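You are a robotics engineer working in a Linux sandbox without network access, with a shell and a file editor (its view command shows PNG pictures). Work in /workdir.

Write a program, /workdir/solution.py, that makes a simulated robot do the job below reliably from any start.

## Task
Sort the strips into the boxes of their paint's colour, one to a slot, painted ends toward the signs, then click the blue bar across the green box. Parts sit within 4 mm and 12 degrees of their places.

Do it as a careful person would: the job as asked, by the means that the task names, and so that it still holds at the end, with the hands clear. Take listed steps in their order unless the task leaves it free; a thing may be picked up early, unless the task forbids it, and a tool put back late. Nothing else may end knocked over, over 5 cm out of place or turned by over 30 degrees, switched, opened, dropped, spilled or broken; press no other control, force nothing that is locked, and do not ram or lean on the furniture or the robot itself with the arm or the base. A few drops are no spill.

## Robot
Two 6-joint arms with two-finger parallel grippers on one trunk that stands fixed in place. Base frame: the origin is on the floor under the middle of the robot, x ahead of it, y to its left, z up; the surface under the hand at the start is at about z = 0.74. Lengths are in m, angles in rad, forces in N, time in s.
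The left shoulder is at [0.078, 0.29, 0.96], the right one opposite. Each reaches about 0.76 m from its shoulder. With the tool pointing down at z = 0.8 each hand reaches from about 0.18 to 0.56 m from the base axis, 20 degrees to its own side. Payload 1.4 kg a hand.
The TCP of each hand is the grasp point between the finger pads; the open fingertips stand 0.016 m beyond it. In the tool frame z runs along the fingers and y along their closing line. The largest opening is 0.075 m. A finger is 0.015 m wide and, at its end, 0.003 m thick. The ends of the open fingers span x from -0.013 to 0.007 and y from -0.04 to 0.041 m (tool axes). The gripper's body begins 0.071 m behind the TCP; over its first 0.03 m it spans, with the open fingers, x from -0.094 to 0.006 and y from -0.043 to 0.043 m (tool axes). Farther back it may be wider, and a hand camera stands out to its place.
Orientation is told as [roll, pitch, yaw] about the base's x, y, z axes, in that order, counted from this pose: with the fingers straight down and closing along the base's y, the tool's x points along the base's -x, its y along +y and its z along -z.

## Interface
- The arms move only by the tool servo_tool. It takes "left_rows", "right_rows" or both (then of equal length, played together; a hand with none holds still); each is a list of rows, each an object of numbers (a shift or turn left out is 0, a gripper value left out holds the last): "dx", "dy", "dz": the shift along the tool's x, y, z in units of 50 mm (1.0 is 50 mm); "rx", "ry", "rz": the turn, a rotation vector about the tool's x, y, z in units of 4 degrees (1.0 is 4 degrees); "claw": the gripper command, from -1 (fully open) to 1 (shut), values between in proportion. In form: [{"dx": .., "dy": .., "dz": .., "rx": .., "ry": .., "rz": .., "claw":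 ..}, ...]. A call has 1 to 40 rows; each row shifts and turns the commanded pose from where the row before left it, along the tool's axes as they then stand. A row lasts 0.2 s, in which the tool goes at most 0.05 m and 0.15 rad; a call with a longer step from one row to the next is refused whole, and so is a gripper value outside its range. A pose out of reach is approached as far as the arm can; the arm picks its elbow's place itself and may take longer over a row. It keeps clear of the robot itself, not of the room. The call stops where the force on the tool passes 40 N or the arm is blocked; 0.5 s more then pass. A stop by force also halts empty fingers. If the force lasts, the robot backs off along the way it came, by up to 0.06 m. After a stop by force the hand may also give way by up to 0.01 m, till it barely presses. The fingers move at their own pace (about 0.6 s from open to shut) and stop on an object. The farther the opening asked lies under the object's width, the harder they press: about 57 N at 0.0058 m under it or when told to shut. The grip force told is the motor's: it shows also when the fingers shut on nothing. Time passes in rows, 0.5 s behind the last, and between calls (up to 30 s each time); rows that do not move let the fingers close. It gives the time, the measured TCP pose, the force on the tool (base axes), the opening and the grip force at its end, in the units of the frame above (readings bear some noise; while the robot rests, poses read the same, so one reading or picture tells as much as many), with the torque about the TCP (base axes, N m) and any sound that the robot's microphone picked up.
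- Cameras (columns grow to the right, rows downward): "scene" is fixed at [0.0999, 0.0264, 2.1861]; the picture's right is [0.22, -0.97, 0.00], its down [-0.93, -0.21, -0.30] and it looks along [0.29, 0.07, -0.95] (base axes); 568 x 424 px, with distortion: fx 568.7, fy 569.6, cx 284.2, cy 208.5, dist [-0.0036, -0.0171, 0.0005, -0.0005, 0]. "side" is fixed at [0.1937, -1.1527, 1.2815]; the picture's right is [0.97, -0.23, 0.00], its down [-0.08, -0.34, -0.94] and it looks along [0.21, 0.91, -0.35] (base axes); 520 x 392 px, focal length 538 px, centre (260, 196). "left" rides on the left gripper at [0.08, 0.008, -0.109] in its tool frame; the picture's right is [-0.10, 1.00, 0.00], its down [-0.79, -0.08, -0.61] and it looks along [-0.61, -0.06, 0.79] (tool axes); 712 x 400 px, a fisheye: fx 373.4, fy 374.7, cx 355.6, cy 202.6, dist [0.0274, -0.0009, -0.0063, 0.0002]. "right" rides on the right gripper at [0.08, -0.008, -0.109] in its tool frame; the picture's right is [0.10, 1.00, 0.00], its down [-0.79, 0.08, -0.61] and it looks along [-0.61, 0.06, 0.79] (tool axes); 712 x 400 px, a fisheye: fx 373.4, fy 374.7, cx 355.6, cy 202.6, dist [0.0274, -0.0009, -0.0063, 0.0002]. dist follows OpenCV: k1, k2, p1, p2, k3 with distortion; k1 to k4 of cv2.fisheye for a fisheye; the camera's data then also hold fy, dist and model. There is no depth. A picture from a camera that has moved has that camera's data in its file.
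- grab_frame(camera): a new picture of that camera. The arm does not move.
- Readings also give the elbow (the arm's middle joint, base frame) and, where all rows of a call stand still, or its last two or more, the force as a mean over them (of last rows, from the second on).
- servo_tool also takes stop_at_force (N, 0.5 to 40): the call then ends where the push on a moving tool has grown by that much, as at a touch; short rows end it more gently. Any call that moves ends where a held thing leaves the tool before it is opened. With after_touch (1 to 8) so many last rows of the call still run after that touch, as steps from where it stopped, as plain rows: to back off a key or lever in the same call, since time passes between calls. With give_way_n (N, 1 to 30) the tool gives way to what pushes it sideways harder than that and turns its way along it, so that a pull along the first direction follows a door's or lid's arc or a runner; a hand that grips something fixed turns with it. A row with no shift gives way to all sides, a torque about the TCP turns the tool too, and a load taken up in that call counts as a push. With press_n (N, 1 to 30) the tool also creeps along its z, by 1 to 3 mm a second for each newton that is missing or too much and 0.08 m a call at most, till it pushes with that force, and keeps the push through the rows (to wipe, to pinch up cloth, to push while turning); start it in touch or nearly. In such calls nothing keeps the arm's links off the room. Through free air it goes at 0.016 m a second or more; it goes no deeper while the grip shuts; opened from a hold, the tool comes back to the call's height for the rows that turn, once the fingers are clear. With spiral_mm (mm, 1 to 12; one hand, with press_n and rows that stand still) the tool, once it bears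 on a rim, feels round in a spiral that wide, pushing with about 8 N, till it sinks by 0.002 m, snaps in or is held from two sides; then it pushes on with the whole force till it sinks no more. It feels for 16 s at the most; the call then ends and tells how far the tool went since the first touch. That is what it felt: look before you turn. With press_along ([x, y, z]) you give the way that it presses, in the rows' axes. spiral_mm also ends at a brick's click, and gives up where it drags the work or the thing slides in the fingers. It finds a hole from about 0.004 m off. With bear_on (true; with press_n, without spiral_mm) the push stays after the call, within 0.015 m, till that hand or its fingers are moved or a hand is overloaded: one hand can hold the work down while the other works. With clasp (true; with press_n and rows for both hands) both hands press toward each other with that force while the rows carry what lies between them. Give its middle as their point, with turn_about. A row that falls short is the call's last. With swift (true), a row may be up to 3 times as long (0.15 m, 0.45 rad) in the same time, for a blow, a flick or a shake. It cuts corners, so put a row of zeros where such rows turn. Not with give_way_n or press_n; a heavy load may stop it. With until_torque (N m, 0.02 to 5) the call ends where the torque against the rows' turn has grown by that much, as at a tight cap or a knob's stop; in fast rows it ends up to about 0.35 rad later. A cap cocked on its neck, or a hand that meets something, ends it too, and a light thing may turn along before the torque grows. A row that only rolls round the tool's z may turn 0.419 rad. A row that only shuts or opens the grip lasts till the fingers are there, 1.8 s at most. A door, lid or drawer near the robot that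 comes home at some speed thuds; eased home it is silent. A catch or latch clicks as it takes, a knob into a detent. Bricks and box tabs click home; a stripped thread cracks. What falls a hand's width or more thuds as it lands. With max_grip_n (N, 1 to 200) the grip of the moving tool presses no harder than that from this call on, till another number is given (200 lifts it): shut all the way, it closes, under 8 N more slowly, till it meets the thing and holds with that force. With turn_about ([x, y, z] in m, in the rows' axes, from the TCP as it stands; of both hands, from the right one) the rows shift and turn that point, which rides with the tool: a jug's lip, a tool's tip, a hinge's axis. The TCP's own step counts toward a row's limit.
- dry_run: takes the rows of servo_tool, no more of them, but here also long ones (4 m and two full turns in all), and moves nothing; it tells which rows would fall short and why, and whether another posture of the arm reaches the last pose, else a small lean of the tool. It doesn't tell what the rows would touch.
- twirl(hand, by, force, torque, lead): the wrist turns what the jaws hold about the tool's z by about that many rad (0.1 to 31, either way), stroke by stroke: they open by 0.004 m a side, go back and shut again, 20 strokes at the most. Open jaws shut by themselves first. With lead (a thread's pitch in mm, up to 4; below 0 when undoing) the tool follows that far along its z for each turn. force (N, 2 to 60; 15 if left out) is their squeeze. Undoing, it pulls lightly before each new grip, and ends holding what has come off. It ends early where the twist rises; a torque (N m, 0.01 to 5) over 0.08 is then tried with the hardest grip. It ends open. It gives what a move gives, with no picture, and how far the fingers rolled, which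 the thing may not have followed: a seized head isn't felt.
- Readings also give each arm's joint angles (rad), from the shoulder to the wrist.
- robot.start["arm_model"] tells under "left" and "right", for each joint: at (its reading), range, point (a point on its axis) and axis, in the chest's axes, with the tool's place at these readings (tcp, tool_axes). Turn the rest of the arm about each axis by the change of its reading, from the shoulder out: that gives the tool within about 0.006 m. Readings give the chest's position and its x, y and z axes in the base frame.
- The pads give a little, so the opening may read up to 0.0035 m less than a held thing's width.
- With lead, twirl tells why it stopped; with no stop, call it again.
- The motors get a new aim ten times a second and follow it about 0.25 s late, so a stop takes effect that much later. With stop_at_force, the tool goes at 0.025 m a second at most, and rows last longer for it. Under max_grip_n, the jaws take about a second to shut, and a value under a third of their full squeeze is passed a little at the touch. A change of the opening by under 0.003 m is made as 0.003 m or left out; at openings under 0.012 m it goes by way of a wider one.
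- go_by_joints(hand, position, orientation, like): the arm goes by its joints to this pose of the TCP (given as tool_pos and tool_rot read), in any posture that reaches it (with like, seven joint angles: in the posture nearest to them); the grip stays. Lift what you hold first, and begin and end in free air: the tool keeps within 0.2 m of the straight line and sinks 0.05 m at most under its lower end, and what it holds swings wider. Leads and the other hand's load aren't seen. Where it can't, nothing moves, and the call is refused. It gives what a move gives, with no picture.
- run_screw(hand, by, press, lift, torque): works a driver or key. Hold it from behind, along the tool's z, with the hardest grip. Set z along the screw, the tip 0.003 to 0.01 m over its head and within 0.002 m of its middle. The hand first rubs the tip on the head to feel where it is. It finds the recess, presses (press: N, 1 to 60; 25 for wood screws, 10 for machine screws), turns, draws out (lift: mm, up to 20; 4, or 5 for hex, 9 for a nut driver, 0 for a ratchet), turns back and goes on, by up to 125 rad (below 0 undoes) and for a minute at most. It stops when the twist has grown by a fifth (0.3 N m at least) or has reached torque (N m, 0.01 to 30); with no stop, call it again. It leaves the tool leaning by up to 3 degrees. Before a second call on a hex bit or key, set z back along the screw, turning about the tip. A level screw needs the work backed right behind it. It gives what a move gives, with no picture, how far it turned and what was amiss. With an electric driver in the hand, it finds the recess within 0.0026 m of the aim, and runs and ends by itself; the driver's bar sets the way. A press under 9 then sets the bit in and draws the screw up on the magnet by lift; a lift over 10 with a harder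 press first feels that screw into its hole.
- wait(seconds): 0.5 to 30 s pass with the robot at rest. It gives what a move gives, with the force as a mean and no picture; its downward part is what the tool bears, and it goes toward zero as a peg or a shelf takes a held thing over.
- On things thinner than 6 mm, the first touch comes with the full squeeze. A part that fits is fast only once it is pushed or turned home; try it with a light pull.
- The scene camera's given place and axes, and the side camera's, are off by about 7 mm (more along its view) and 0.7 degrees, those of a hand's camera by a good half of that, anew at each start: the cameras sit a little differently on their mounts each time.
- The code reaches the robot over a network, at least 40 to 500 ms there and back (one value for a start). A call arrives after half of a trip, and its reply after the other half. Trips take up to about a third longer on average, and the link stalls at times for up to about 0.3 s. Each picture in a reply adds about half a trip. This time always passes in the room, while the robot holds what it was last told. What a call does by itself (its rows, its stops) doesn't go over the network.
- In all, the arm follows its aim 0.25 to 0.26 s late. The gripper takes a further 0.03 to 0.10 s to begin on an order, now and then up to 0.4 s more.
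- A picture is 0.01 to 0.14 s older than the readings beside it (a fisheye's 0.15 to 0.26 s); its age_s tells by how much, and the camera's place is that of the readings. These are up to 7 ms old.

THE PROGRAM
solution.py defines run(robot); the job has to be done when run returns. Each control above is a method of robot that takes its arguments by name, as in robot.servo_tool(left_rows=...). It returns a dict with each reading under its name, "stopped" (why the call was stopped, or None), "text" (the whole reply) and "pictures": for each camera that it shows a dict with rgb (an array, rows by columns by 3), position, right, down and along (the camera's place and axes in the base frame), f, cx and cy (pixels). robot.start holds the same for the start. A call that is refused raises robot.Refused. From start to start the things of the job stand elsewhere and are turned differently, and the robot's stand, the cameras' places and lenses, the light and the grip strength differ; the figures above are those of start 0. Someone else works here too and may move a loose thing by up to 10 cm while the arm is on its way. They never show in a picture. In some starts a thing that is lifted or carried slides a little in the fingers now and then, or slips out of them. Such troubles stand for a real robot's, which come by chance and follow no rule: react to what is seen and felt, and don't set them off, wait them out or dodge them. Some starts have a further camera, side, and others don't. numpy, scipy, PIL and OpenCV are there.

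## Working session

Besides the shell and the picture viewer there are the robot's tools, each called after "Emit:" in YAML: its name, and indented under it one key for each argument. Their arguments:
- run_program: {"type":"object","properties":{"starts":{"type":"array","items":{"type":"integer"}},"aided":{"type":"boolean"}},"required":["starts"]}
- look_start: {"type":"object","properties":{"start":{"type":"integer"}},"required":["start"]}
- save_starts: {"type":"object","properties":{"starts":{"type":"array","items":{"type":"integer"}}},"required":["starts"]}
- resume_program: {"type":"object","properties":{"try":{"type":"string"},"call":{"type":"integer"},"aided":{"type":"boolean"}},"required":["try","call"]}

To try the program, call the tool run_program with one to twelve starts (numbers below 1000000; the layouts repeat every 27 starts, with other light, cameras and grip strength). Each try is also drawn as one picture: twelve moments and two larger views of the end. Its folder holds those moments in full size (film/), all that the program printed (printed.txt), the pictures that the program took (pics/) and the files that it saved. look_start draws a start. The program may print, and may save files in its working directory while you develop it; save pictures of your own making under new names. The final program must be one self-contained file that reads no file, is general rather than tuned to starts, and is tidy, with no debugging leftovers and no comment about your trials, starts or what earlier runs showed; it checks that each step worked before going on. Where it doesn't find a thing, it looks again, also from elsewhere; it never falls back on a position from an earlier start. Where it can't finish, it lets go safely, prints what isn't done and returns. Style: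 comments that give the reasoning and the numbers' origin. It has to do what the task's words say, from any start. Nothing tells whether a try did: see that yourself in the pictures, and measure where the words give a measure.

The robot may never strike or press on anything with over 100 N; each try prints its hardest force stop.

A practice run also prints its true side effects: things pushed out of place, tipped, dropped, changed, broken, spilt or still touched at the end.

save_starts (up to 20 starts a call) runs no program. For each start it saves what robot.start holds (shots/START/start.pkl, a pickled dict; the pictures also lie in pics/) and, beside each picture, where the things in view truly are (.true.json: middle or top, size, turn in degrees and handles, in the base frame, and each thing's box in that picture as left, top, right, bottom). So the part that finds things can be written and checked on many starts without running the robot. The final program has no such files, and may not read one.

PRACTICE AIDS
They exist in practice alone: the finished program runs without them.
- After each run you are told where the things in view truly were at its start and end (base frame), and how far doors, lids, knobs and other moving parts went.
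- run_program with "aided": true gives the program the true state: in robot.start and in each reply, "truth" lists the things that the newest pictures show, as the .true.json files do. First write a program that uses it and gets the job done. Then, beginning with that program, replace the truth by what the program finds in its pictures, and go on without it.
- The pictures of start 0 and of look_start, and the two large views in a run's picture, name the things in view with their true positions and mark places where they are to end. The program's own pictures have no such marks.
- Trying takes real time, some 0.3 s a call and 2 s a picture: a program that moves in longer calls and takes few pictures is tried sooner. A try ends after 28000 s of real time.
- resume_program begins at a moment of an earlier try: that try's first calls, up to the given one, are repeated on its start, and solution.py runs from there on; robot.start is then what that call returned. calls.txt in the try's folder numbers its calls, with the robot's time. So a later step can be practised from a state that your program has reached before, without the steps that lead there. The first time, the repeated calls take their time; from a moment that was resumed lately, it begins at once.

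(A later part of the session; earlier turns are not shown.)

View /workdir/v/a.png

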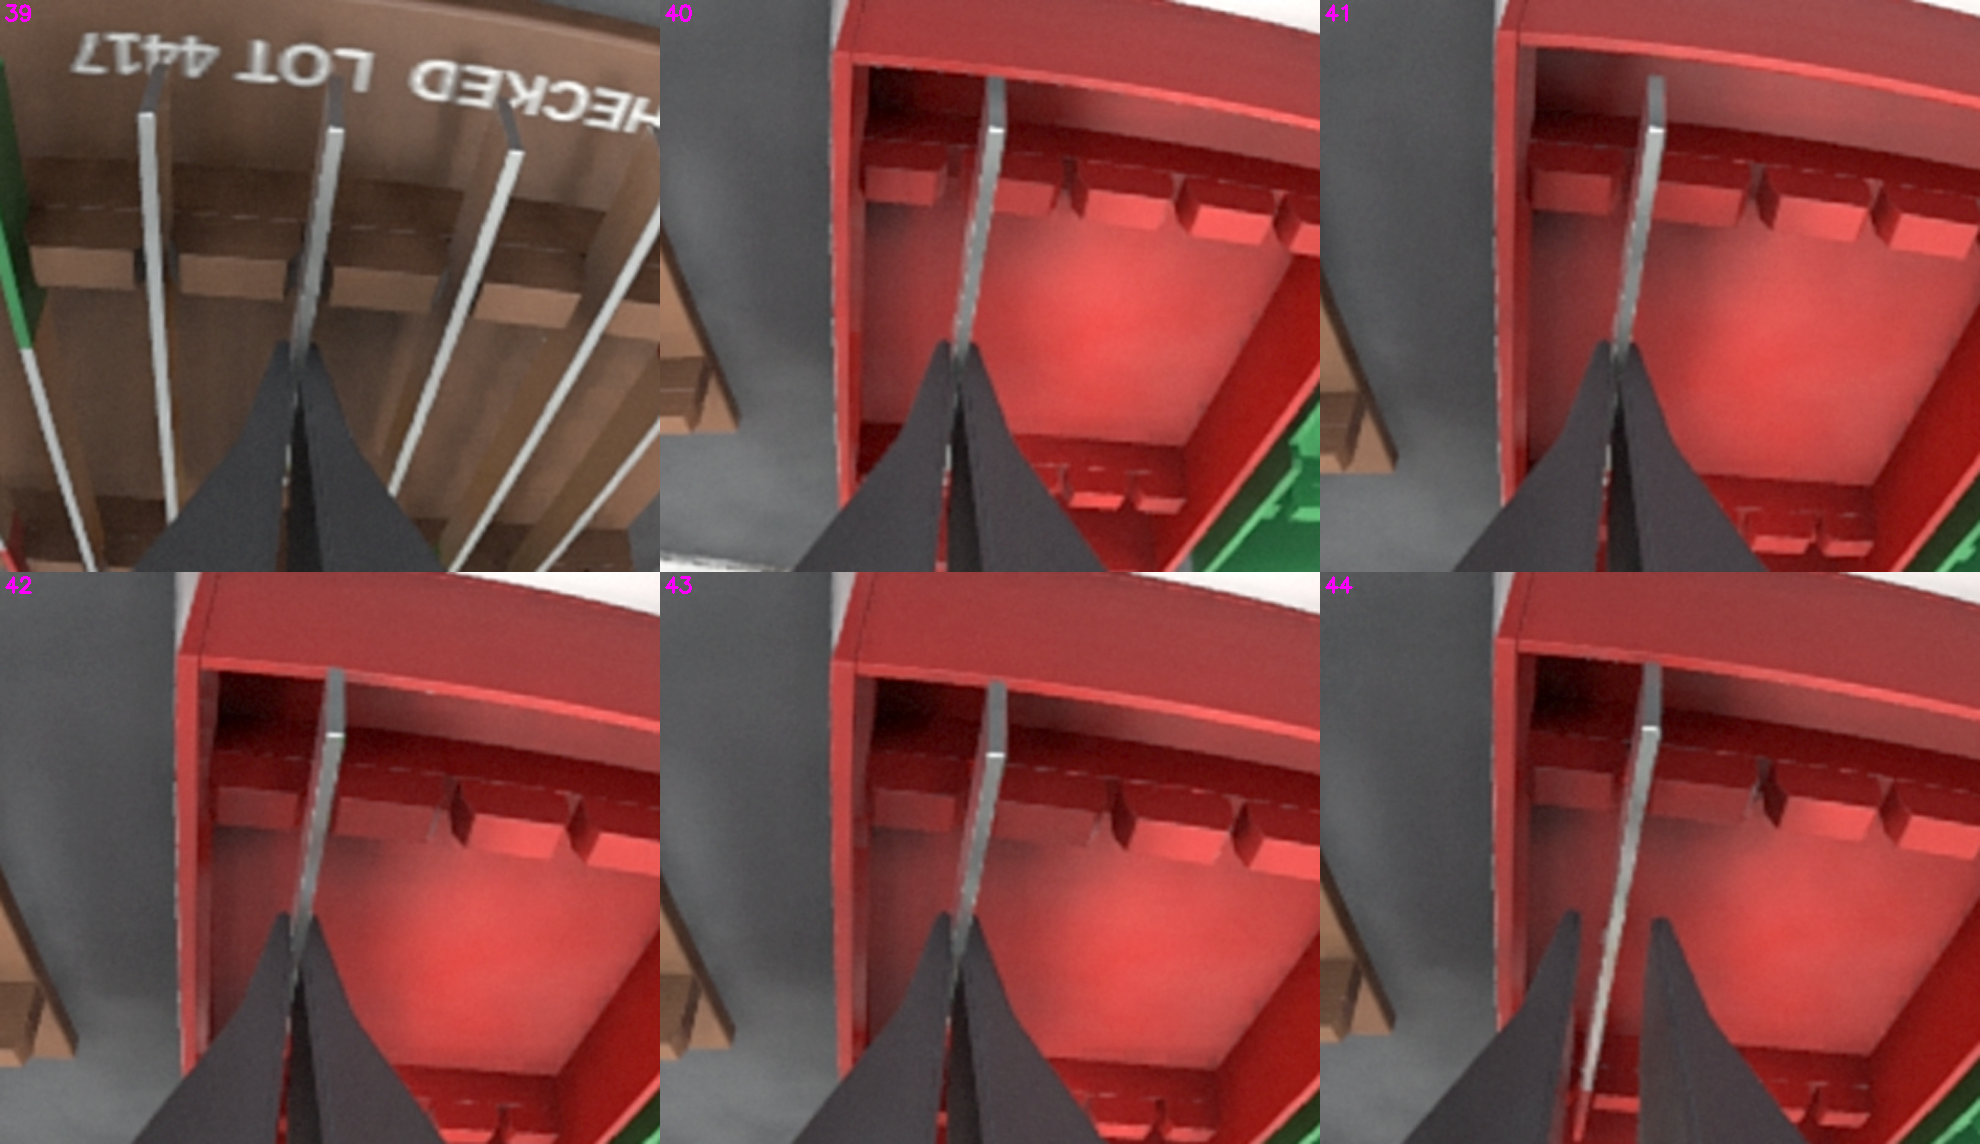

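```bash
cd /workdir && cat build.sh && wc -l src/*.py dev/*.py && cat src/a_geo.py src/b_vision.py
```

```text
#!/bin/bash
# build.sh [extra files]: the source parts plus the logging wrapper
cd /workdir; cat src/[a-z]_*.py "$@" dev/wrap.py > solution.py; python -c "import solution"
  117 src/a_geo.py
  262 src/b_vision.py
  110 src/c_shapes.py
  105 src/d_arm.py
  208 src/e_job.py
   31 dev/ba.py
   31 dev/base0.py
   50 dev/fing.py
   16 dev/fing0.py
   18 dev/fing2.py
   34 dev/geo.py
   25 dev/kin.py
   11 dev/lay.py
   14 dev/lay2.py
    9 dev/lay3.py
   21 dev/obs.py
   23 dev/obs2.py
   19 dev/obs3.py
   25 dev/p_fric.py
   40 dev/rack.py
   16 dev/replay.py
   11 dev/show.py
    4 dev/t1.py
   12 dev/t_run.py
  166 dev/trk.py
   32 dev/wrap.py
 1410 total
"""Sort the strips into their boxes, then click the blue bar across the green box.

The arm's readings are off by millimetres and degrees, and a slot leaves 2 mm of play.  So every
fine move is steered by the hand's own camera: the edges of a known shape (fingers, rack, boxes,
strip, bar) are fitted to the picture, which gives that thing's pose relative to the fingers.

Poses are 4 x 4 matrices in metres.  Shapes are given in millimetres, as measured in hand-camera
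pictures.  A strip's and the bar's x runs along them, z is up.
"""
import cv2
import numpy as np
from scipy.ndimage import gaussian_filter1d
from scipy.optimize import least_squares
from scipy.spatial.transform import Rotation

MM = 0.001
DEG = np.pi / 180
TABLE = 0.74


# ---------------------------------------------------------------------------------- geometry

def pose(rotation=np.eye(3), position=(0, 0, 0)):
    result = np.eye(4)
    result[:3, :3], result[:3, 3] = rotation, position
    return result


def shift(x=0.0, y=0.0, z=0.0):
    return pose(position=(x, y, z))


def turn(roll=0.0, pitch=0.0, yaw=0.0):
    return pose(Rotation.from_euler("xyz", [roll, pitch, yaw]).as_matrix())


def inverse(frame):
    return pose(frame[:3, :3].T, -frame[:3, :3].T @ frame[:3, 3])


def carry(frame, points):
    return np.asarray(points) @ frame[:3, :3].T + frame[:3, 3]


def from_step(step):
    """A pose from six numbers: a shift and a rotation vector."""
    return pose(Rotation.from_rotvec(step[3:]).as_matrix(), step[:3])


def to_step(frame):
    return np.r_[frame[:3, 3], Rotation.from_matrix(frame[:3, :3]).as_rotvec()]


def heading(frame):
    return np.arctan2(frame[1, 0], frame[0, 0])


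def wrapped(angle):
    return (angle + np.pi) % (2 * np.pi) - np.pi


def between(start, end, length, angle):
    """Poses on the straight way from start (left out) to end, in steps of at most this size."""
    step = to_step(inverse(start) @ end)
    count = int(max(np.linalg.norm(step[:3]) / length, np.linalg.norm(step[3:]) / angle)) + 1
    return [start @ from_step(step * (i + 1) / count) for i in range(count)]


# ---------------------------------------------------------------------------------- kinematics

DOWN = pose(np.diag([-1.0, 1.0, -1.0]))  # the tool with its fingers straight down
# Link lengths and joint ranges from robot.start["arm_model"].  The joints are counted here as:
# swing, shoulder, elbow (0 is straight), wrist pitch, wrist side and wrist roll.
SHOULDER = np.array([0.06, 0.30, 0.96])
SHOULDER_OUT, UPPER_ARM, FOREARM, WRIST = 0.020, 0.264, 0.2523, 0.0737
WRIST_TO_TCP = np.array([0.0434, 0.0, 0.1665])
# The ranges are cut by 0.04 rad, and the elbow stays bent by 0.2 rad, which costs 3 mm of reach.
LOWEST = np.array([-2.5, -1.49, 0.20, -1.25, -1.49, -2.02])
HIGHEST = np.array([2.5, 2.02, 2.77, 1.73, 1.49, 2.02])


def joints_for(tool, side):
    """The joint angles for a tool pose, and the reach to spare (negative if out of reach)."""
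    along = tool[:3, 2]
    wrist = carry(tool, -WRIST_TO_TCP) - SHOULDER * [1, side, 1]
    swing = np.arctan2(wrist[1], wrist[0])
    outward = np.array([np.cos(swing), np.sin(swing), 0])
    across = np.array([-outward[1], outward[0], 0])
    pitch = np.arctan2(-along @ outward, -along[2])
    out = wrist @ outward + WRIST * np.sin(pitch) - SHOULDER_OUT
    up = wrist[2] + WRIST * np.cos(pitch)
    span = np.hypot(out, up)
    elbow = np.arccos(np.clip((span ** 2 - UPPER_ARM ** 2 - FOREARM ** 2)
                              / (2 * UPPER_ARM * FOREARM), -1, 1))
    shoulder = np.arctan2(out, up) - np.arctan2(FOREARM * np.sin(elbow),
                                                UPPER_ARM + FOREARM * np.cos(elbow))
    ahead = np.cross(along, across)
    roll = np.arctan2(-ahead @ tool[:3, 1], -ahead @ tool[:3, 0])
    angles = [swing, shoulder, elbow, np.pi + pitch - shoulder - elbow,
              np.arcsin(np.clip(along @ across, -1, 1)), roll]
    return np.array(angles), UPPER_ARM + FOREARM - span


def tool_for(angles, side):
    swing, shoulder, elbow, wrist, lean, roll = angles
    pitch = shoulder + elbow + wrist - np.pi
    links = np.array([UPPER_ARM, FOREARM, -WRIST])
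    slopes = [shoulder, shoulder + elbow, pitch]
    return (shift(*SHOULDER * [1, side, 1]) @ turn(yaw=swing)
            @ shift(SHOULDER_OUT + links @ np.sin(slopes), 0, links @ np.cos(slopes))
            @ turn(lean, pitch) @ turn(yaw=roll) @ DOWN @ shift(*WRIST_TO_TCP))


def tilted(tilt, roll=0.0):
    """The tool with its fingers leaning ahead by tilt, and rolled about the line ahead."""
    return turn(roll=roll) @ turn(pitch=-tilt) @ DOWN


# ---------------------------------------------------------------------------------- pictures

class View:
    """A picture, its lens and the camera's pose."""

    def __init__(self, picture, camera=None):
        self.rgb = picture["rgb"]
        self.image = cv2.GaussianBlur(self.rgb.astype(np.float32), (0, 0), 0.5)
        self.focal = np.array([picture["f"], picture.get("fy", picture["f"])])
        self.centre = np.array([picture["cx"], picture["cy"]])
        self.dist = np.array(picture.get("dist", [0.0] * 5))
        self.fisheye = picture.get("model") == "fisheye"
        if camera is None:
            axes = np.array([picture["right"], picture["down"], picture["along"]]).T
            camera = pose(Rotation.from_matrix(axes).as_matrix(), picture["position"])
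        self.camera = camera
        self.blind = np.zeros(self.rgb.shape[:2], bool)  # where the hand itself is in the way

    def project(self, points):
        """Pixels of points in the camera's frame, by OpenCV's lens models."""
        flat, depth, k = points[..., :2], points[..., 2:], self.dist
        if self.fisheye:
            radius = np.linalg.norm(flat, axis=-1, keepdims=True) + 1e-12
            angle = np.arctan2(radius, depth)
            flat = flat / radius * angle * np.polyval([*k[::-1], 1], angle ** 2)
        else:
            flat = flat / np.maximum(depth, 1e-3)
            square = np.minimum((flat ** 2).sum(-1, keepdims=True), 1.5)
            flat = flat * np.polyval([k[4], k[1], k[0], 1], square)
        return flat * self.focal + self.centre

    def pixels(self, frame, points):
        return self.project(carry(inverse(self.camera) @ frame, points))

    def shows(self, frame, points):
        """Which of the points lie in the picture and not behind the hand."""
        pixels = np.round(self.pixels(frame, points)).astype(int)
        limit = np.array(self.blind.shape[::-1]) - 4
        inside = ((pixels > 3) & (pixels < limit)).all(-1)
        ahead = carry(inverse(self.camera) @ frame, points)[..., 2] > 0.02
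        pixels = np.clip(pixels, 0, limit)
        return inside & ahead & ~self.blind[pixels[..., 1], pixels[..., 0]]

    def colours(self):
        """Masks of the job's colours, after taking out the colour cast that the greys show."""
        image = self.image
        top = image.max(2)
        grey = (top - image.min(2) < 0.25 * top) & (top > 30) & (top < 200)
        cast = np.median(image[grey], 0) if grey.any() else np.ones(3)
        balanced = (image * cast.mean() / cast / 255).astype(np.float32)
        hue, rich, light = cv2.split(cv2.cvtColor(balanced, cv2.COLOR_RGB2HSV))
        hue = (hue + 60) % 360 - 60
        return {name: ((hue > h0) & (hue < h1) & (rich > r0) & (rich <= r1) & (light > 0.07))
                .astype(np.float32) for name, (h0, h1, r0, r1) in HUES.items()}


# Hue (degrees) and saturation of each material, with room for the cameras' differences.
HUES = {"yellow": (38, 68, 0.55, 1), "green": (95, 165, 0.30, 1), "red": (-20, 9, 0.55, 1),
        "brown": (2, 32, 0.22, 0.65), "blue": (205, 245, 0.42, 1)}


def sample(image, pixels):
    """The image's values at a two-dimensional array of pixels."""
    pixels = pixels.astype(np.float32)
    return cv2.remap(image, pixels[..., 0], pixels[..., 1], cv2.INTER_LINEAR)


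class Shape:
    """Sample points along a thing's straight edges, and the blocks that can hide them."""

    def __init__(self):
        # A row holds a point, the edge's direction, the side that is lighter, and a weight.
        self.rows = np.zeros((0, 10))
        self.blocks = np.zeros((0, 2, 3))

    def edge(self, start, end, lighter=(0, 0, 0), weight=1.0, spacing=4.0):
        start, way = np.array(start, float), np.subtract(end, start)
        length = np.linalg.norm(way)
        count = max(1, round(length / spacing))
        parts = 0.5 + ((np.arange(count) + 0.5) / count - 0.5) * max(0.5, 1 - 1.6 / length)
        rest = np.tile([*way / length, *lighter, weight], (count, 1))
        self.rows = np.r_[self.rows, np.c_[(start + parts[:, None] * way) * MM, rest]]

    def face(self, x0, x1, y0, y1, z, sides="xXyY", lighter=1, **style):
        """Edges of a level face, which is lit from above; lighter=-1 if it is a hole in one."""
        for side, start, end, inward in (("x", (x0, y0, z), (x0, y1, z), (lighter, 0, 0)),
                                         ("X", (x1, y0, z), (x1, y1, z), (-lighter, 0, 0)),
                                         ("y", (x0, y0, z), (x1, y0, z), (0, lighter, 0)),
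                                         ("Y", (x0, y1, z), (x1, y1, z), (0, -lighter, 0))):
            if side in sides:
                self.edge(start, end, inward, **style)

    def block(self, x0, x1, y0, y1, z0, z1):
        # Shrunk a little, so that it doesn't hide its own edges.
        corners = np.array([[x0, y0, z0], [x1, y1, z1]]) + [[0.3], [-0.3]]
        self.blocks = np.r_[self.blocks, corners[None] * MM]

    def seen(self, view, frame):
        """The rows that the view can show with the thing at this pose."""
        rows = self.rows[view.shows(frame, self.rows[:, :3])]
        points = rows[:, None, :3]
        sight = (inverse(frame) @ view.camera)[:3, 3] - points + 1e-9
        low, high = (self.blocks[:, 0] - points) / sight, (self.blocks[:, 1] - points) / sight
        enter, leave = np.minimum(low, high).max(2), np.maximum(low, high).min(2)
        return rows[~((enter < leave) & (leave > 0) & (enter < 1)).any(1)]


class Crossings:
    """The picture's edge strength on short lines across each visible sample point of a shape."""

    def __init__(self, view, shape, frame, reach):
        rows = shape.seen(view, frame)
        if len(rows) < 8:  # too little in view: a weightless stand-in keeps the sums defined
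            rows = shape.rows[:8] * np.r_[np.ones(9), 0]
        self.view, self.points, self.weight = view, rows[:, :3], rows[:, 9]
        self.pixels = view.pixels(frame, self.points)
        along = view.pixels(frame, self.points + 1e-4 * rows[:, 3:6]) - self.pixels
        along /= np.linalg.norm(along, axis=1, keepdims=True) + 1e-12
        self.normal = along[:, ::-1] * [-1, 1]
        lighter = np.sign(self.across(frame, self.points + 1e-4 * rows[:, 6:9]))
        steps = np.arange(-reach - 1, reach + 1.01, 0.5)
        line = self.pixels[:, None] + steps[:, None] * self.normal[:, None]
        colour = sum(sample(view.image, line + k * along[:, None]) for k in (-1.2, 0, 1.2)) / 3
        light = colour.max(2)
        slope = np.linalg.norm(colour[:, 4:] - colour[:, :-4], axis=2) / 2
        wrong_way = (light[:, 4:] - light[:, :-4]) * lighter[:, None] < 0
        self.steps = steps[2:-2]
        self.slope = np.where(wrong_way, 0.25, 1) * slope / (light.mean(1, keepdims=True) + 30)
        middle = self.slope[:, 1:-1]
        is_peak = (middle >= self.slope[:, :-2]) & (middle > self.slope[:, 2:])
        self.peaks = np.pad(middle * is_peak, ((0, 0), (1, 1)))

    def across(self, frame, points):
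        return ((self.view.pixels(frame, points) - self.pixels) * self.normal).sum(1)

    def gains(self, frame):
        """How far each point moves across its edge for a small step of the thing."""
        now = self.across(frame, self.points)
        gain = np.stack([(self.across(frame, self.points + 1e-5 * axis) - now) / 1e-5
                         for axis in np.eye(3)], 1)
        return np.c_[gain, np.cross(self.points, gain)]

    def nearest(self):
        """For each point the offset of the best edge near it, and how much to trust that."""
        nearness = np.exp(-(self.steps / self.steps[-1]) ** 2)
        k = np.argmax(np.sqrt(self.peaks) * nearness, 1).clip(1, len(self.steps) - 2)
        i = np.arange(len(k))
        before, at, after = (self.slope[i, k + j] for j in (-1, 0, 1))
        fraction = np.clip((before - after) / np.minimum(before - 2 * at + after, -1e-9), -1, 1)
        return self.steps[k] + fraction / 4, self.weight * clearness(self.peaks[i, k])

    def share(self, within=1.0):
        """The share of the points that have an edge within so many pixels."""
        offset, trust = self.nearest()
        return trust[abs(offset) < within].sum() / (self.weight.sum() + 1e-9)


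def clearness(slope):
    """0 for the slope that grain gives, 1 for a plain edge."""
    return np.clip((slope - 0.015) / 0.05, 0, 1)


def spread(position, angle):
    return np.repeat([position * MM, angle * DEG], 3)


def fit(view, shape, guess, doubt):
    """The thing's pose near a guess, and the share of its edges that are found there.

    doubt holds how far the guess may be off, along and about the thing's axes.  Many poses within
    it climb toward the picture's edges; the best one is then refined by least squares.
    """
    reach = 30
    cut = Crossings(view, shape, guess, reach)
    gains, stiffness = cut.gains(guess), np.diag(1 / doubt ** 2)
    pull = gains @ np.linalg.inv(gains.T * cut.weight @ gains + stiffness)
    steps = np.random.default_rng(0).normal(size=(150, 6)) * doubt
    steps[0] = 0

    def at(table):
        columns = np.round(2 * (steps @ gains.T + reach)).astype(int).clip(0, 4 * reach)
        return table[np.arange(len(gains)), columns] * cut.weight

    for blur in (3, 2, 1.2):
        smeared = gaussian_filter1d(clearness(cut.peaks), 2 * blur, axis=1, mode="constant")
        merit = np.log(5 * blur * smeared + 0.25)
        uphill = np.gradient(merit, 0.5, axis=1) * blur ** 2
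        for _ in range(8):
            steps = steps + 2 * at(uphill) @ pull
    best = np.argmax(at(merit).sum(1) - ((steps / doubt) ** 2).sum(1) / 2)
    return refine(view, shape, guess @ from_step(steps[best]), guess, doubt)


def refine(view, shape, frame, guess, doubt, reaches=(5, 3, 2, 2)):
    stiffness = np.diag(0.3 / doubt ** 2)  # an edge is good to about half a pixel
    for reach in reaches:
        cut = Crossings(view, shape, frame, reach)
        offset, trust = cut.nearest()
        for _ in range(3):
            miss, gains = cut.across(frame, cut.points) - offset, cut.gains(frame)
            weighted = gains.T * trust / (1 + (4 * miss / reach) ** 2)
            strain = stiffness @ to_step(inverse(guess) @ frame)
            frame = frame @ from_step(-np.linalg.solve(weighted @ gains + stiffness,
                                                       weighted @ miss + strain))
    return frame, Crossings(view, shape, frame, 2).share()


def search(view, shape, guess):
    """As fit, for a guess that is centimetres and degrees off: sweeps the shape over 100 pixels."""
    image = cv2.GaussianBlur(view.image, (0, 0), 1.4)
    dx, dy = cv2.Sobel(image, -1, 1, 0) / 8, cv2.Sobel(image, -1, 0, 1) / 8
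    edges = np.stack([np.linalg.norm(dx * np.cos(a) + dy * np.sin(a), axis=2)
                      for a in np.arange(8) * np.pi / 8]) / (image.max(2) + 30)
    edges = np.minimum(edges, 0.06)
    edges -= 0.7 * edges.mean(0)
    cut = Crossings(view, shape, guess, 1)
    points, normal = carry(inverse(view.camera) @ guess, cut.points[::3]), cut.normal[::3]
    way = np.round(np.arctan2(normal[:, 1], normal[:, 0]) * 8 / np.pi).astype(int) % 8
    sweep = np.mgrid[-50:51:2.5, -50:51:2.5].reshape(2, -1).T / view.focal[0]
    found = []
    for twist in (-0.06, -0.03, 0, 0.03, 0.06):
        turns = Rotation.from_rotvec(np.c_[sweep, np.full(len(sweep), twist)]).as_matrix()
        pixels = view.project(points @ turns.transpose(0, 2, 1)).round().astype(int)
        pixels = pixels.clip(0, np.array(view.blind.shape[::-1]) - 1)
        best = np.argmax(edges[way, pixels[..., 1], pixels[..., 0]] @ cut.weight[::3])
        turned = view.camera @ pose(turns[best]) @ inverse(view.camera) @ guess
        found.append(fit(view, shape, turned, spread(7, 1.5)))
    # Combs repeat every slot, so the best pose has to beat its neighbours too.
    best = max(found, key=lambda result: result[1])[0]
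    found += [fit(view, shape, best @ shift(y=slots * PITCH * MM), spread(3, 1))
              for slots in (-2, -1, 1, 2)]
    return max(found, key=lambda result: result[1])


def spot(view, patches, height, yaws, area):
    """Find a level pattern of coloured patches: its pose, good to a centimetre, and its score.

    A patch is (colour, half length, y from, y to); the 20 mm around it count against it.
    """
    cell = 3 * MM
    x, y = np.mgrid[area[0]:area[1]:cell, area[2]:area[3]:cell]
    ground = np.stack([x, y, np.full_like(x, TABLE + height * MM)], -1)
    pixels, shown = view.pixels(np.eye(4), ground), view.shows(np.eye(4), ground)
    colours = view.colours()
    maps = [sample(colours[patch[0]], pixels) * shown for patch in patches]
    size = max(np.hypot(length, max(-y0, y1)) for _, length, y0, y1 in patches) // 3 + 10
    u, v = np.mgrid[-size:size + 1, -size:size + 1] * 3
    best = (None, -np.inf)
    for yaw in yaws:
        along, aside = u * np.cos(yaw) + v * np.sin(yaw), v * np.cos(yaw) - u * np.sin(yaw)
        score = 0
        for ground_map, (_, length, y0, y1) in zip(maps, patches):
            outside = np.maximum.reduce([abs(along) - length, y0 - aside, aside - y1]) / 3
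            patch, around = np.clip(0.5 - outside, 0, 1), np.clip(7 - outside, 0, 1)
            kernel = (2 * patch - around) / patch.sum() / len(patches)
            score = score + cv2.filter2D(ground_map, -1, kernel, borderType=cv2.BORDER_CONSTANT)
        peak = np.unravel_index(np.argmax(score), score.shape)
        if score[peak] > best[1]:
            best = (shift(x[peak], y[peak], TABLE) @ turn(yaw=yaw), score[peak])
    return best
```

```bash
cd /workdir && cat src/c_shapes.py src/d_arm.py
```

```text
# ---------------------------------------------------------------------------------- the things

HALF_STRIP, STRIP_HEIGHT, PAINT = 86, 12, 45
PITCH, COMB = 22, 56  # from slot to slot, and from the middle to each of the two combs
RACK_SLOTS = (3.5 - np.arange(8)) * PITCH
RACK_SEAT = 26  # height of a strip's middle in a rack
BOXES = {"yellow": (163, 4), "green": (0, 8), "red": (-163, 4)}  # y of the middle, slots
BOX_SLOTS = {colour: y + ((count - 1) / 2 - np.arange(count)) * PITCH
             for colour, (y, count) in BOXES.items()}
BOX_FOOT = 5.5  # the boxes' frame lies this far above the table, in their mounting plate
BOX_SEAT, RIM, NOTCH, SIGN = 21, 35, 27.3, 60
BOX_PATCHES = [(colour, 90, y - 11 * count - 10, y + 11 * count + 10)
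               for colour, (y, count) in BOXES.items()]
RACK_PATCHES = [("brown", 80, -90, 90)]
BAR_PATCHES = [("blue", 101, -10, 10)]

# Corners of the finger at +y, counted from its inner face: the tip's edge, the inner face's back
# and front edges, the outer outline, and points that close its shadow in the picture.
FINGER = np.array([[5.6, 0, 16.5], [6.0, 2.1, 16.6], [-6.1, -0.4, 12.7], [-42.6, 1.6, -29.6],
                   [7.0, -0.3, 9.0], [7.8, 3.4, -57.9], [7.2, 3.0, 13.2], [7.4, 7.5, -12.7],
                   [7.6, 25.0, -55.0], [7.8, 24.8, -64.1], [7, 25, -90], [7, 0, -90],
                   [-50, 0, -60], [-2, 0, 17]])


def finger_corners(opening):
    return [(FINGER + [0, opening / MM / 2, 0]) * [1, side, 1] for side in (1, -1)]


def finger_shape(opening):
    shape = Shape()
    for corner in finger_corners(opening):
        for start, end, weight, spacing in ((0, 1, 3, 0.5), (2, 3, 1, 2), (4, 5, 0.3, 2),
                                            (6, 7, 1, 1), (7, 8, 1, 1), (8, 9, 0.5, 1)):
            shape.edge(corner[start], corner[end], weight=weight, spacing=spacing)
    return shape


def finger_shadow(view, tool, opening):
    """The pixels that the fingers and the gripper's rail cover."""
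    mask = np.zeros(view.blind.shape, np.uint8)
    for corners in finger_corners(opening):
        pixels = view.pixels(tool, corners * MM).round().astype(np.int32)
        for part in ([0, 1, 2, 3, 4, 5, 6, 7, 13], [3, 5, 7, 8, 9, 10, 11, 12]):
            cv2.fillConvexPoly(mask, cv2.convexHull(pixels[part]), 1)
    mask[int(view.pixels(tool, [7 * MM, 0, -60 * MM])[1]):] = 1
    return cv2.dilate(mask, np.ones((7, 7))) > 0


def add_combs(shape, slots, y0, y1, foot, top, mouth):
    for x in (-COMB, COMB):
        shape.block(x - 4, x + 4, y0, y1, 0, top - 4)
        shape.edge((x - 4, y0, foot), (x - 4, y1, foot), (-1, 0, 0), weight=0.4)
        for start, end in zip(np.r_[slots + mouth, y0], np.r_[y1, slots - mouth]):
            shape.face(x - 4, x + 4, start, end, top, "xX")
            shape.face(x - 4, x + 4, start, end, top, "yY", spacing=3)


def add_strip(shape, y, z, ends=""):
    """A strip on edge.  Only its top shows well: the sides mirror what is around them."""
    top = z + STRIP_HEIGHT / 2
    shape.face(-HALF_STRIP, HALF_STRIP, y - 1.1, y + 1.1, top, "yY")
    shape.face(-HALF_STRIP, HALF_STRIP, y - 1.1, y + 1.1, top, ends, weight=2, spacing=0.5)
    shape.block(-HALF_STRIP, HALF_STRIP, y - 1.1, y + 1.1, top - STRIP_HEIGHT, top)


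def strip_shape():
    shape = Shape()
    add_strip(shape, 0, 0, "xX")
    return shape


def rack_shape(filled):
    shape = Shape()
    shape.face(-94.7, 60, -92.2, 92.2, 8.6, "xyY", lighter=0)
    add_combs(shape, RACK_SLOTS, -91, 91, 8.6, 29.3, 3.45)
    for y in filled:
        add_strip(shape, y, RACK_SEAT)
    return shape


def boxes_shape(filled=()):
    shape = Shape()
    inner, outer = 88, 90.4
    for colour, (y, count) in BOXES.items():
        near, far = 11 * count + 7, 11 * count + 10.2
        shape.face(-outer, outer, y - far, y + far, RIM, "xX")
        shape.face(-inner, inner, y - near, y + near, RIM, "xX", lighter=-1)
        walls = [(-inner, inner, RIM)]
        if colour == "green":
            walls = [(-inner, -12, RIM), (-10.5, 10.5, NOTCH), (12, inner, RIM)]
        for x0, x1, top in walls:
            for y0, y1 in ((y - far, y - near), (y + near, y + far)):
                shape.face(x0, x1, y0, y1, top, "yY")
                shape.block(x0, x1, y0, y1, 0, top)
        for x0, x1, top in ((-outer, -inner, RIM), (inner, outer, RIM), (-outer, outer, 4.4)):
            shape.block(x0, x1, y - far, y + far, 0, top)
        shape.face(-outer, outer, y - far, y + far, 2, lighter=0, weight=0.5)
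        shape.face(-inner, inner, y - near, y + near, 4.4, weight=0.3)
        add_combs(shape, BOX_SLOTS[colour], y - near, y + near, 4.4, 24, 3.15)
        sign = [(outer, y + side * 42.25, z) for side, z in ((1, RIM), (1, SIGN), (-1, SIGN),
                                                             (-1, RIM))]
        for start, end in zip(sign, sign[1:]):
            shape.edge(start, end, weight=0.3)
        shape.block(outer, outer + 2, y - 42.25, y + 42.25, RIM, SIGN)
    shape.face(-104, 104, -220.8, 220.8, 2, weight=0.5)
    for y in filled:
        add_strip(shape, y, BOX_SEAT)
    return shape


# ---------------------------------------------------------------------------------- the arms

# How far each joint's aim has to lead it before it follows: the friction's dead band, in rad.
FRICTION = np.array([1.2, 4.5, 4.0, 8.0, 8.5, 8.5]) / 1000
WIDE_OPEN = 75 * MM


class Trouble(Exception):
    """A step did not work out."""


class Arm:
    """One arm and its camera.  Poses given to it and by it are true ones, not readings."""

    def __init__(self, robot, name):
        self.robot, self.name = robot, name
        self.side = 1 if name == "left" else -1
        self.offsets = np.zeros(6)  # true joint angles less the read ones
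        self.droop = np.zeros(6)  # how far the joints rest short of their aim, friction apart
        self.lead = np.zeros(6)
        self.read(robot.start)
        self.aim = self.reading
        self.mount = inverse(self.reading) @ View(robot.start["pictures"][name]).camera
        self.held = None  # the pose of what it holds, in the tool's frame

    def read(self, reply):
        self.reply = reply
        self.reading = (shift(*reply[self.name + "_tool_pos"])
                        @ turn(*reply[self.name + "_tool_rot"]) @ DOWN)
        self.angles = joints_for(self.reading, self.side)[0]
        self.opening = reply[self.name + "_opening"]

    @property
    def tool(self):
        return tool_for(self.angles + self.offsets, self.side)

    def angles_for(self, tool):
        return joints_for(tool, self.side)[0] - self.offsets

    def reaches(self, tool, spare=8 * MM):
        angles, left = joints_for(tool, self.side)
        angles = angles - self.offsets
        return left > spare and (angles > LOWEST).all() and (angles < HIGHEST).all()

    def look(self):
        picture = self.robot.grab_frame(camera=self.name)["pictures"][self.name]
        view = View(picture, self.tool @ self.mount)
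        view.blind = finger_shadow(view, self.tool, self.opening)
        return view

    def play(self, aims, opening=None, **options):
        """Send a run of joint aims.  Returns False if the robot cut it short."""
        rows, last = [], self.aim
        for angles in aims:
            # Kept within the ranges, so that the robot's aim stays the one reckoned here.
            aim = tool_for(np.clip(angles, LOWEST, HIGHEST), self.side)
            for goal in between(last, aim, 0.048, 0.14):
                step = to_step(inverse(last) @ goal) / np.repeat([0.05, 4 * DEG], 3)
                rows.append(dict(zip(("dx", "dy", "dz", "rx", "ry", "rz"), step.tolist())))
                last = goal
        if opening is not None:
            rows[0]["claw"] = float(1 - 2 * opening / WIDE_OPEN)
        self.aim = last
        for first in range(0, len(rows), 40):
            reply = self.robot.servo_tool(**{self.name + "_rows": rows[first:first + 40]},
                                          **options)
            self.read(reply)
            if reply["stopped"] or "out of reach" in reply["text"]:
                self.aim, self.lead, self.droop = self.reading, np.zeros(6), np.zeros(6)
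                return False
        return True

    def move(self, *tools, speed=0.2, opening=None, rest=2, free=True, **options):
        """Go straight to each pose in turn (speed in m/s), with the aim leading by the friction."""
        aims, tool, angles = [], self.tool, self.angles
        for goal in tools:
            for step in between(tool, goal, speed / 5, min(0.12, 0.8 * speed)):
                wanted = np.clip(self.angles_for(step), LOWEST, HIGHEST)
                self.lead = np.clip(self.lead + 4 * (wanted - angles), -FRICTION, FRICTION)
                angles = wanted
                aims.append(angles + self.lead + self.droop)
            aims.append(aims[-1])  # the arm follows 0.25 s late: let it reach the corner
            tool = goal
        done = self.play(aims + aims[-1:] * (rest - 1), opening, **options)
        if done and free:
            self.droop = np.clip(self.droop + 0.35 * (angles - self.angles), -0.03, 0.03)
        return done

    def grip(self, opening):
        rows = 4 if abs(opening - self.opening) > 20 * MM else 2
        self.play([joints_for(self.aim, self.side)[0]] * rows, opening)

    def miss(self, goal, points):
        """How far points of the tool's frame lie from where they would with the tool at goal."""
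        return carry(self.tool, points) - carry(goal, points)

    def settle(self, goal, points, within, speed=0.04, tries=8):
        """Move until the points are this near their goals.  Stick and slip take a few tries."""
        for _ in range(tries):
            if (abs(self.miss(goal, points)) <= within).all():
                return True
            self.move(goal, speed=speed, rest=1)
        return (abs(self.miss(goal, points)) <= within).all()
```

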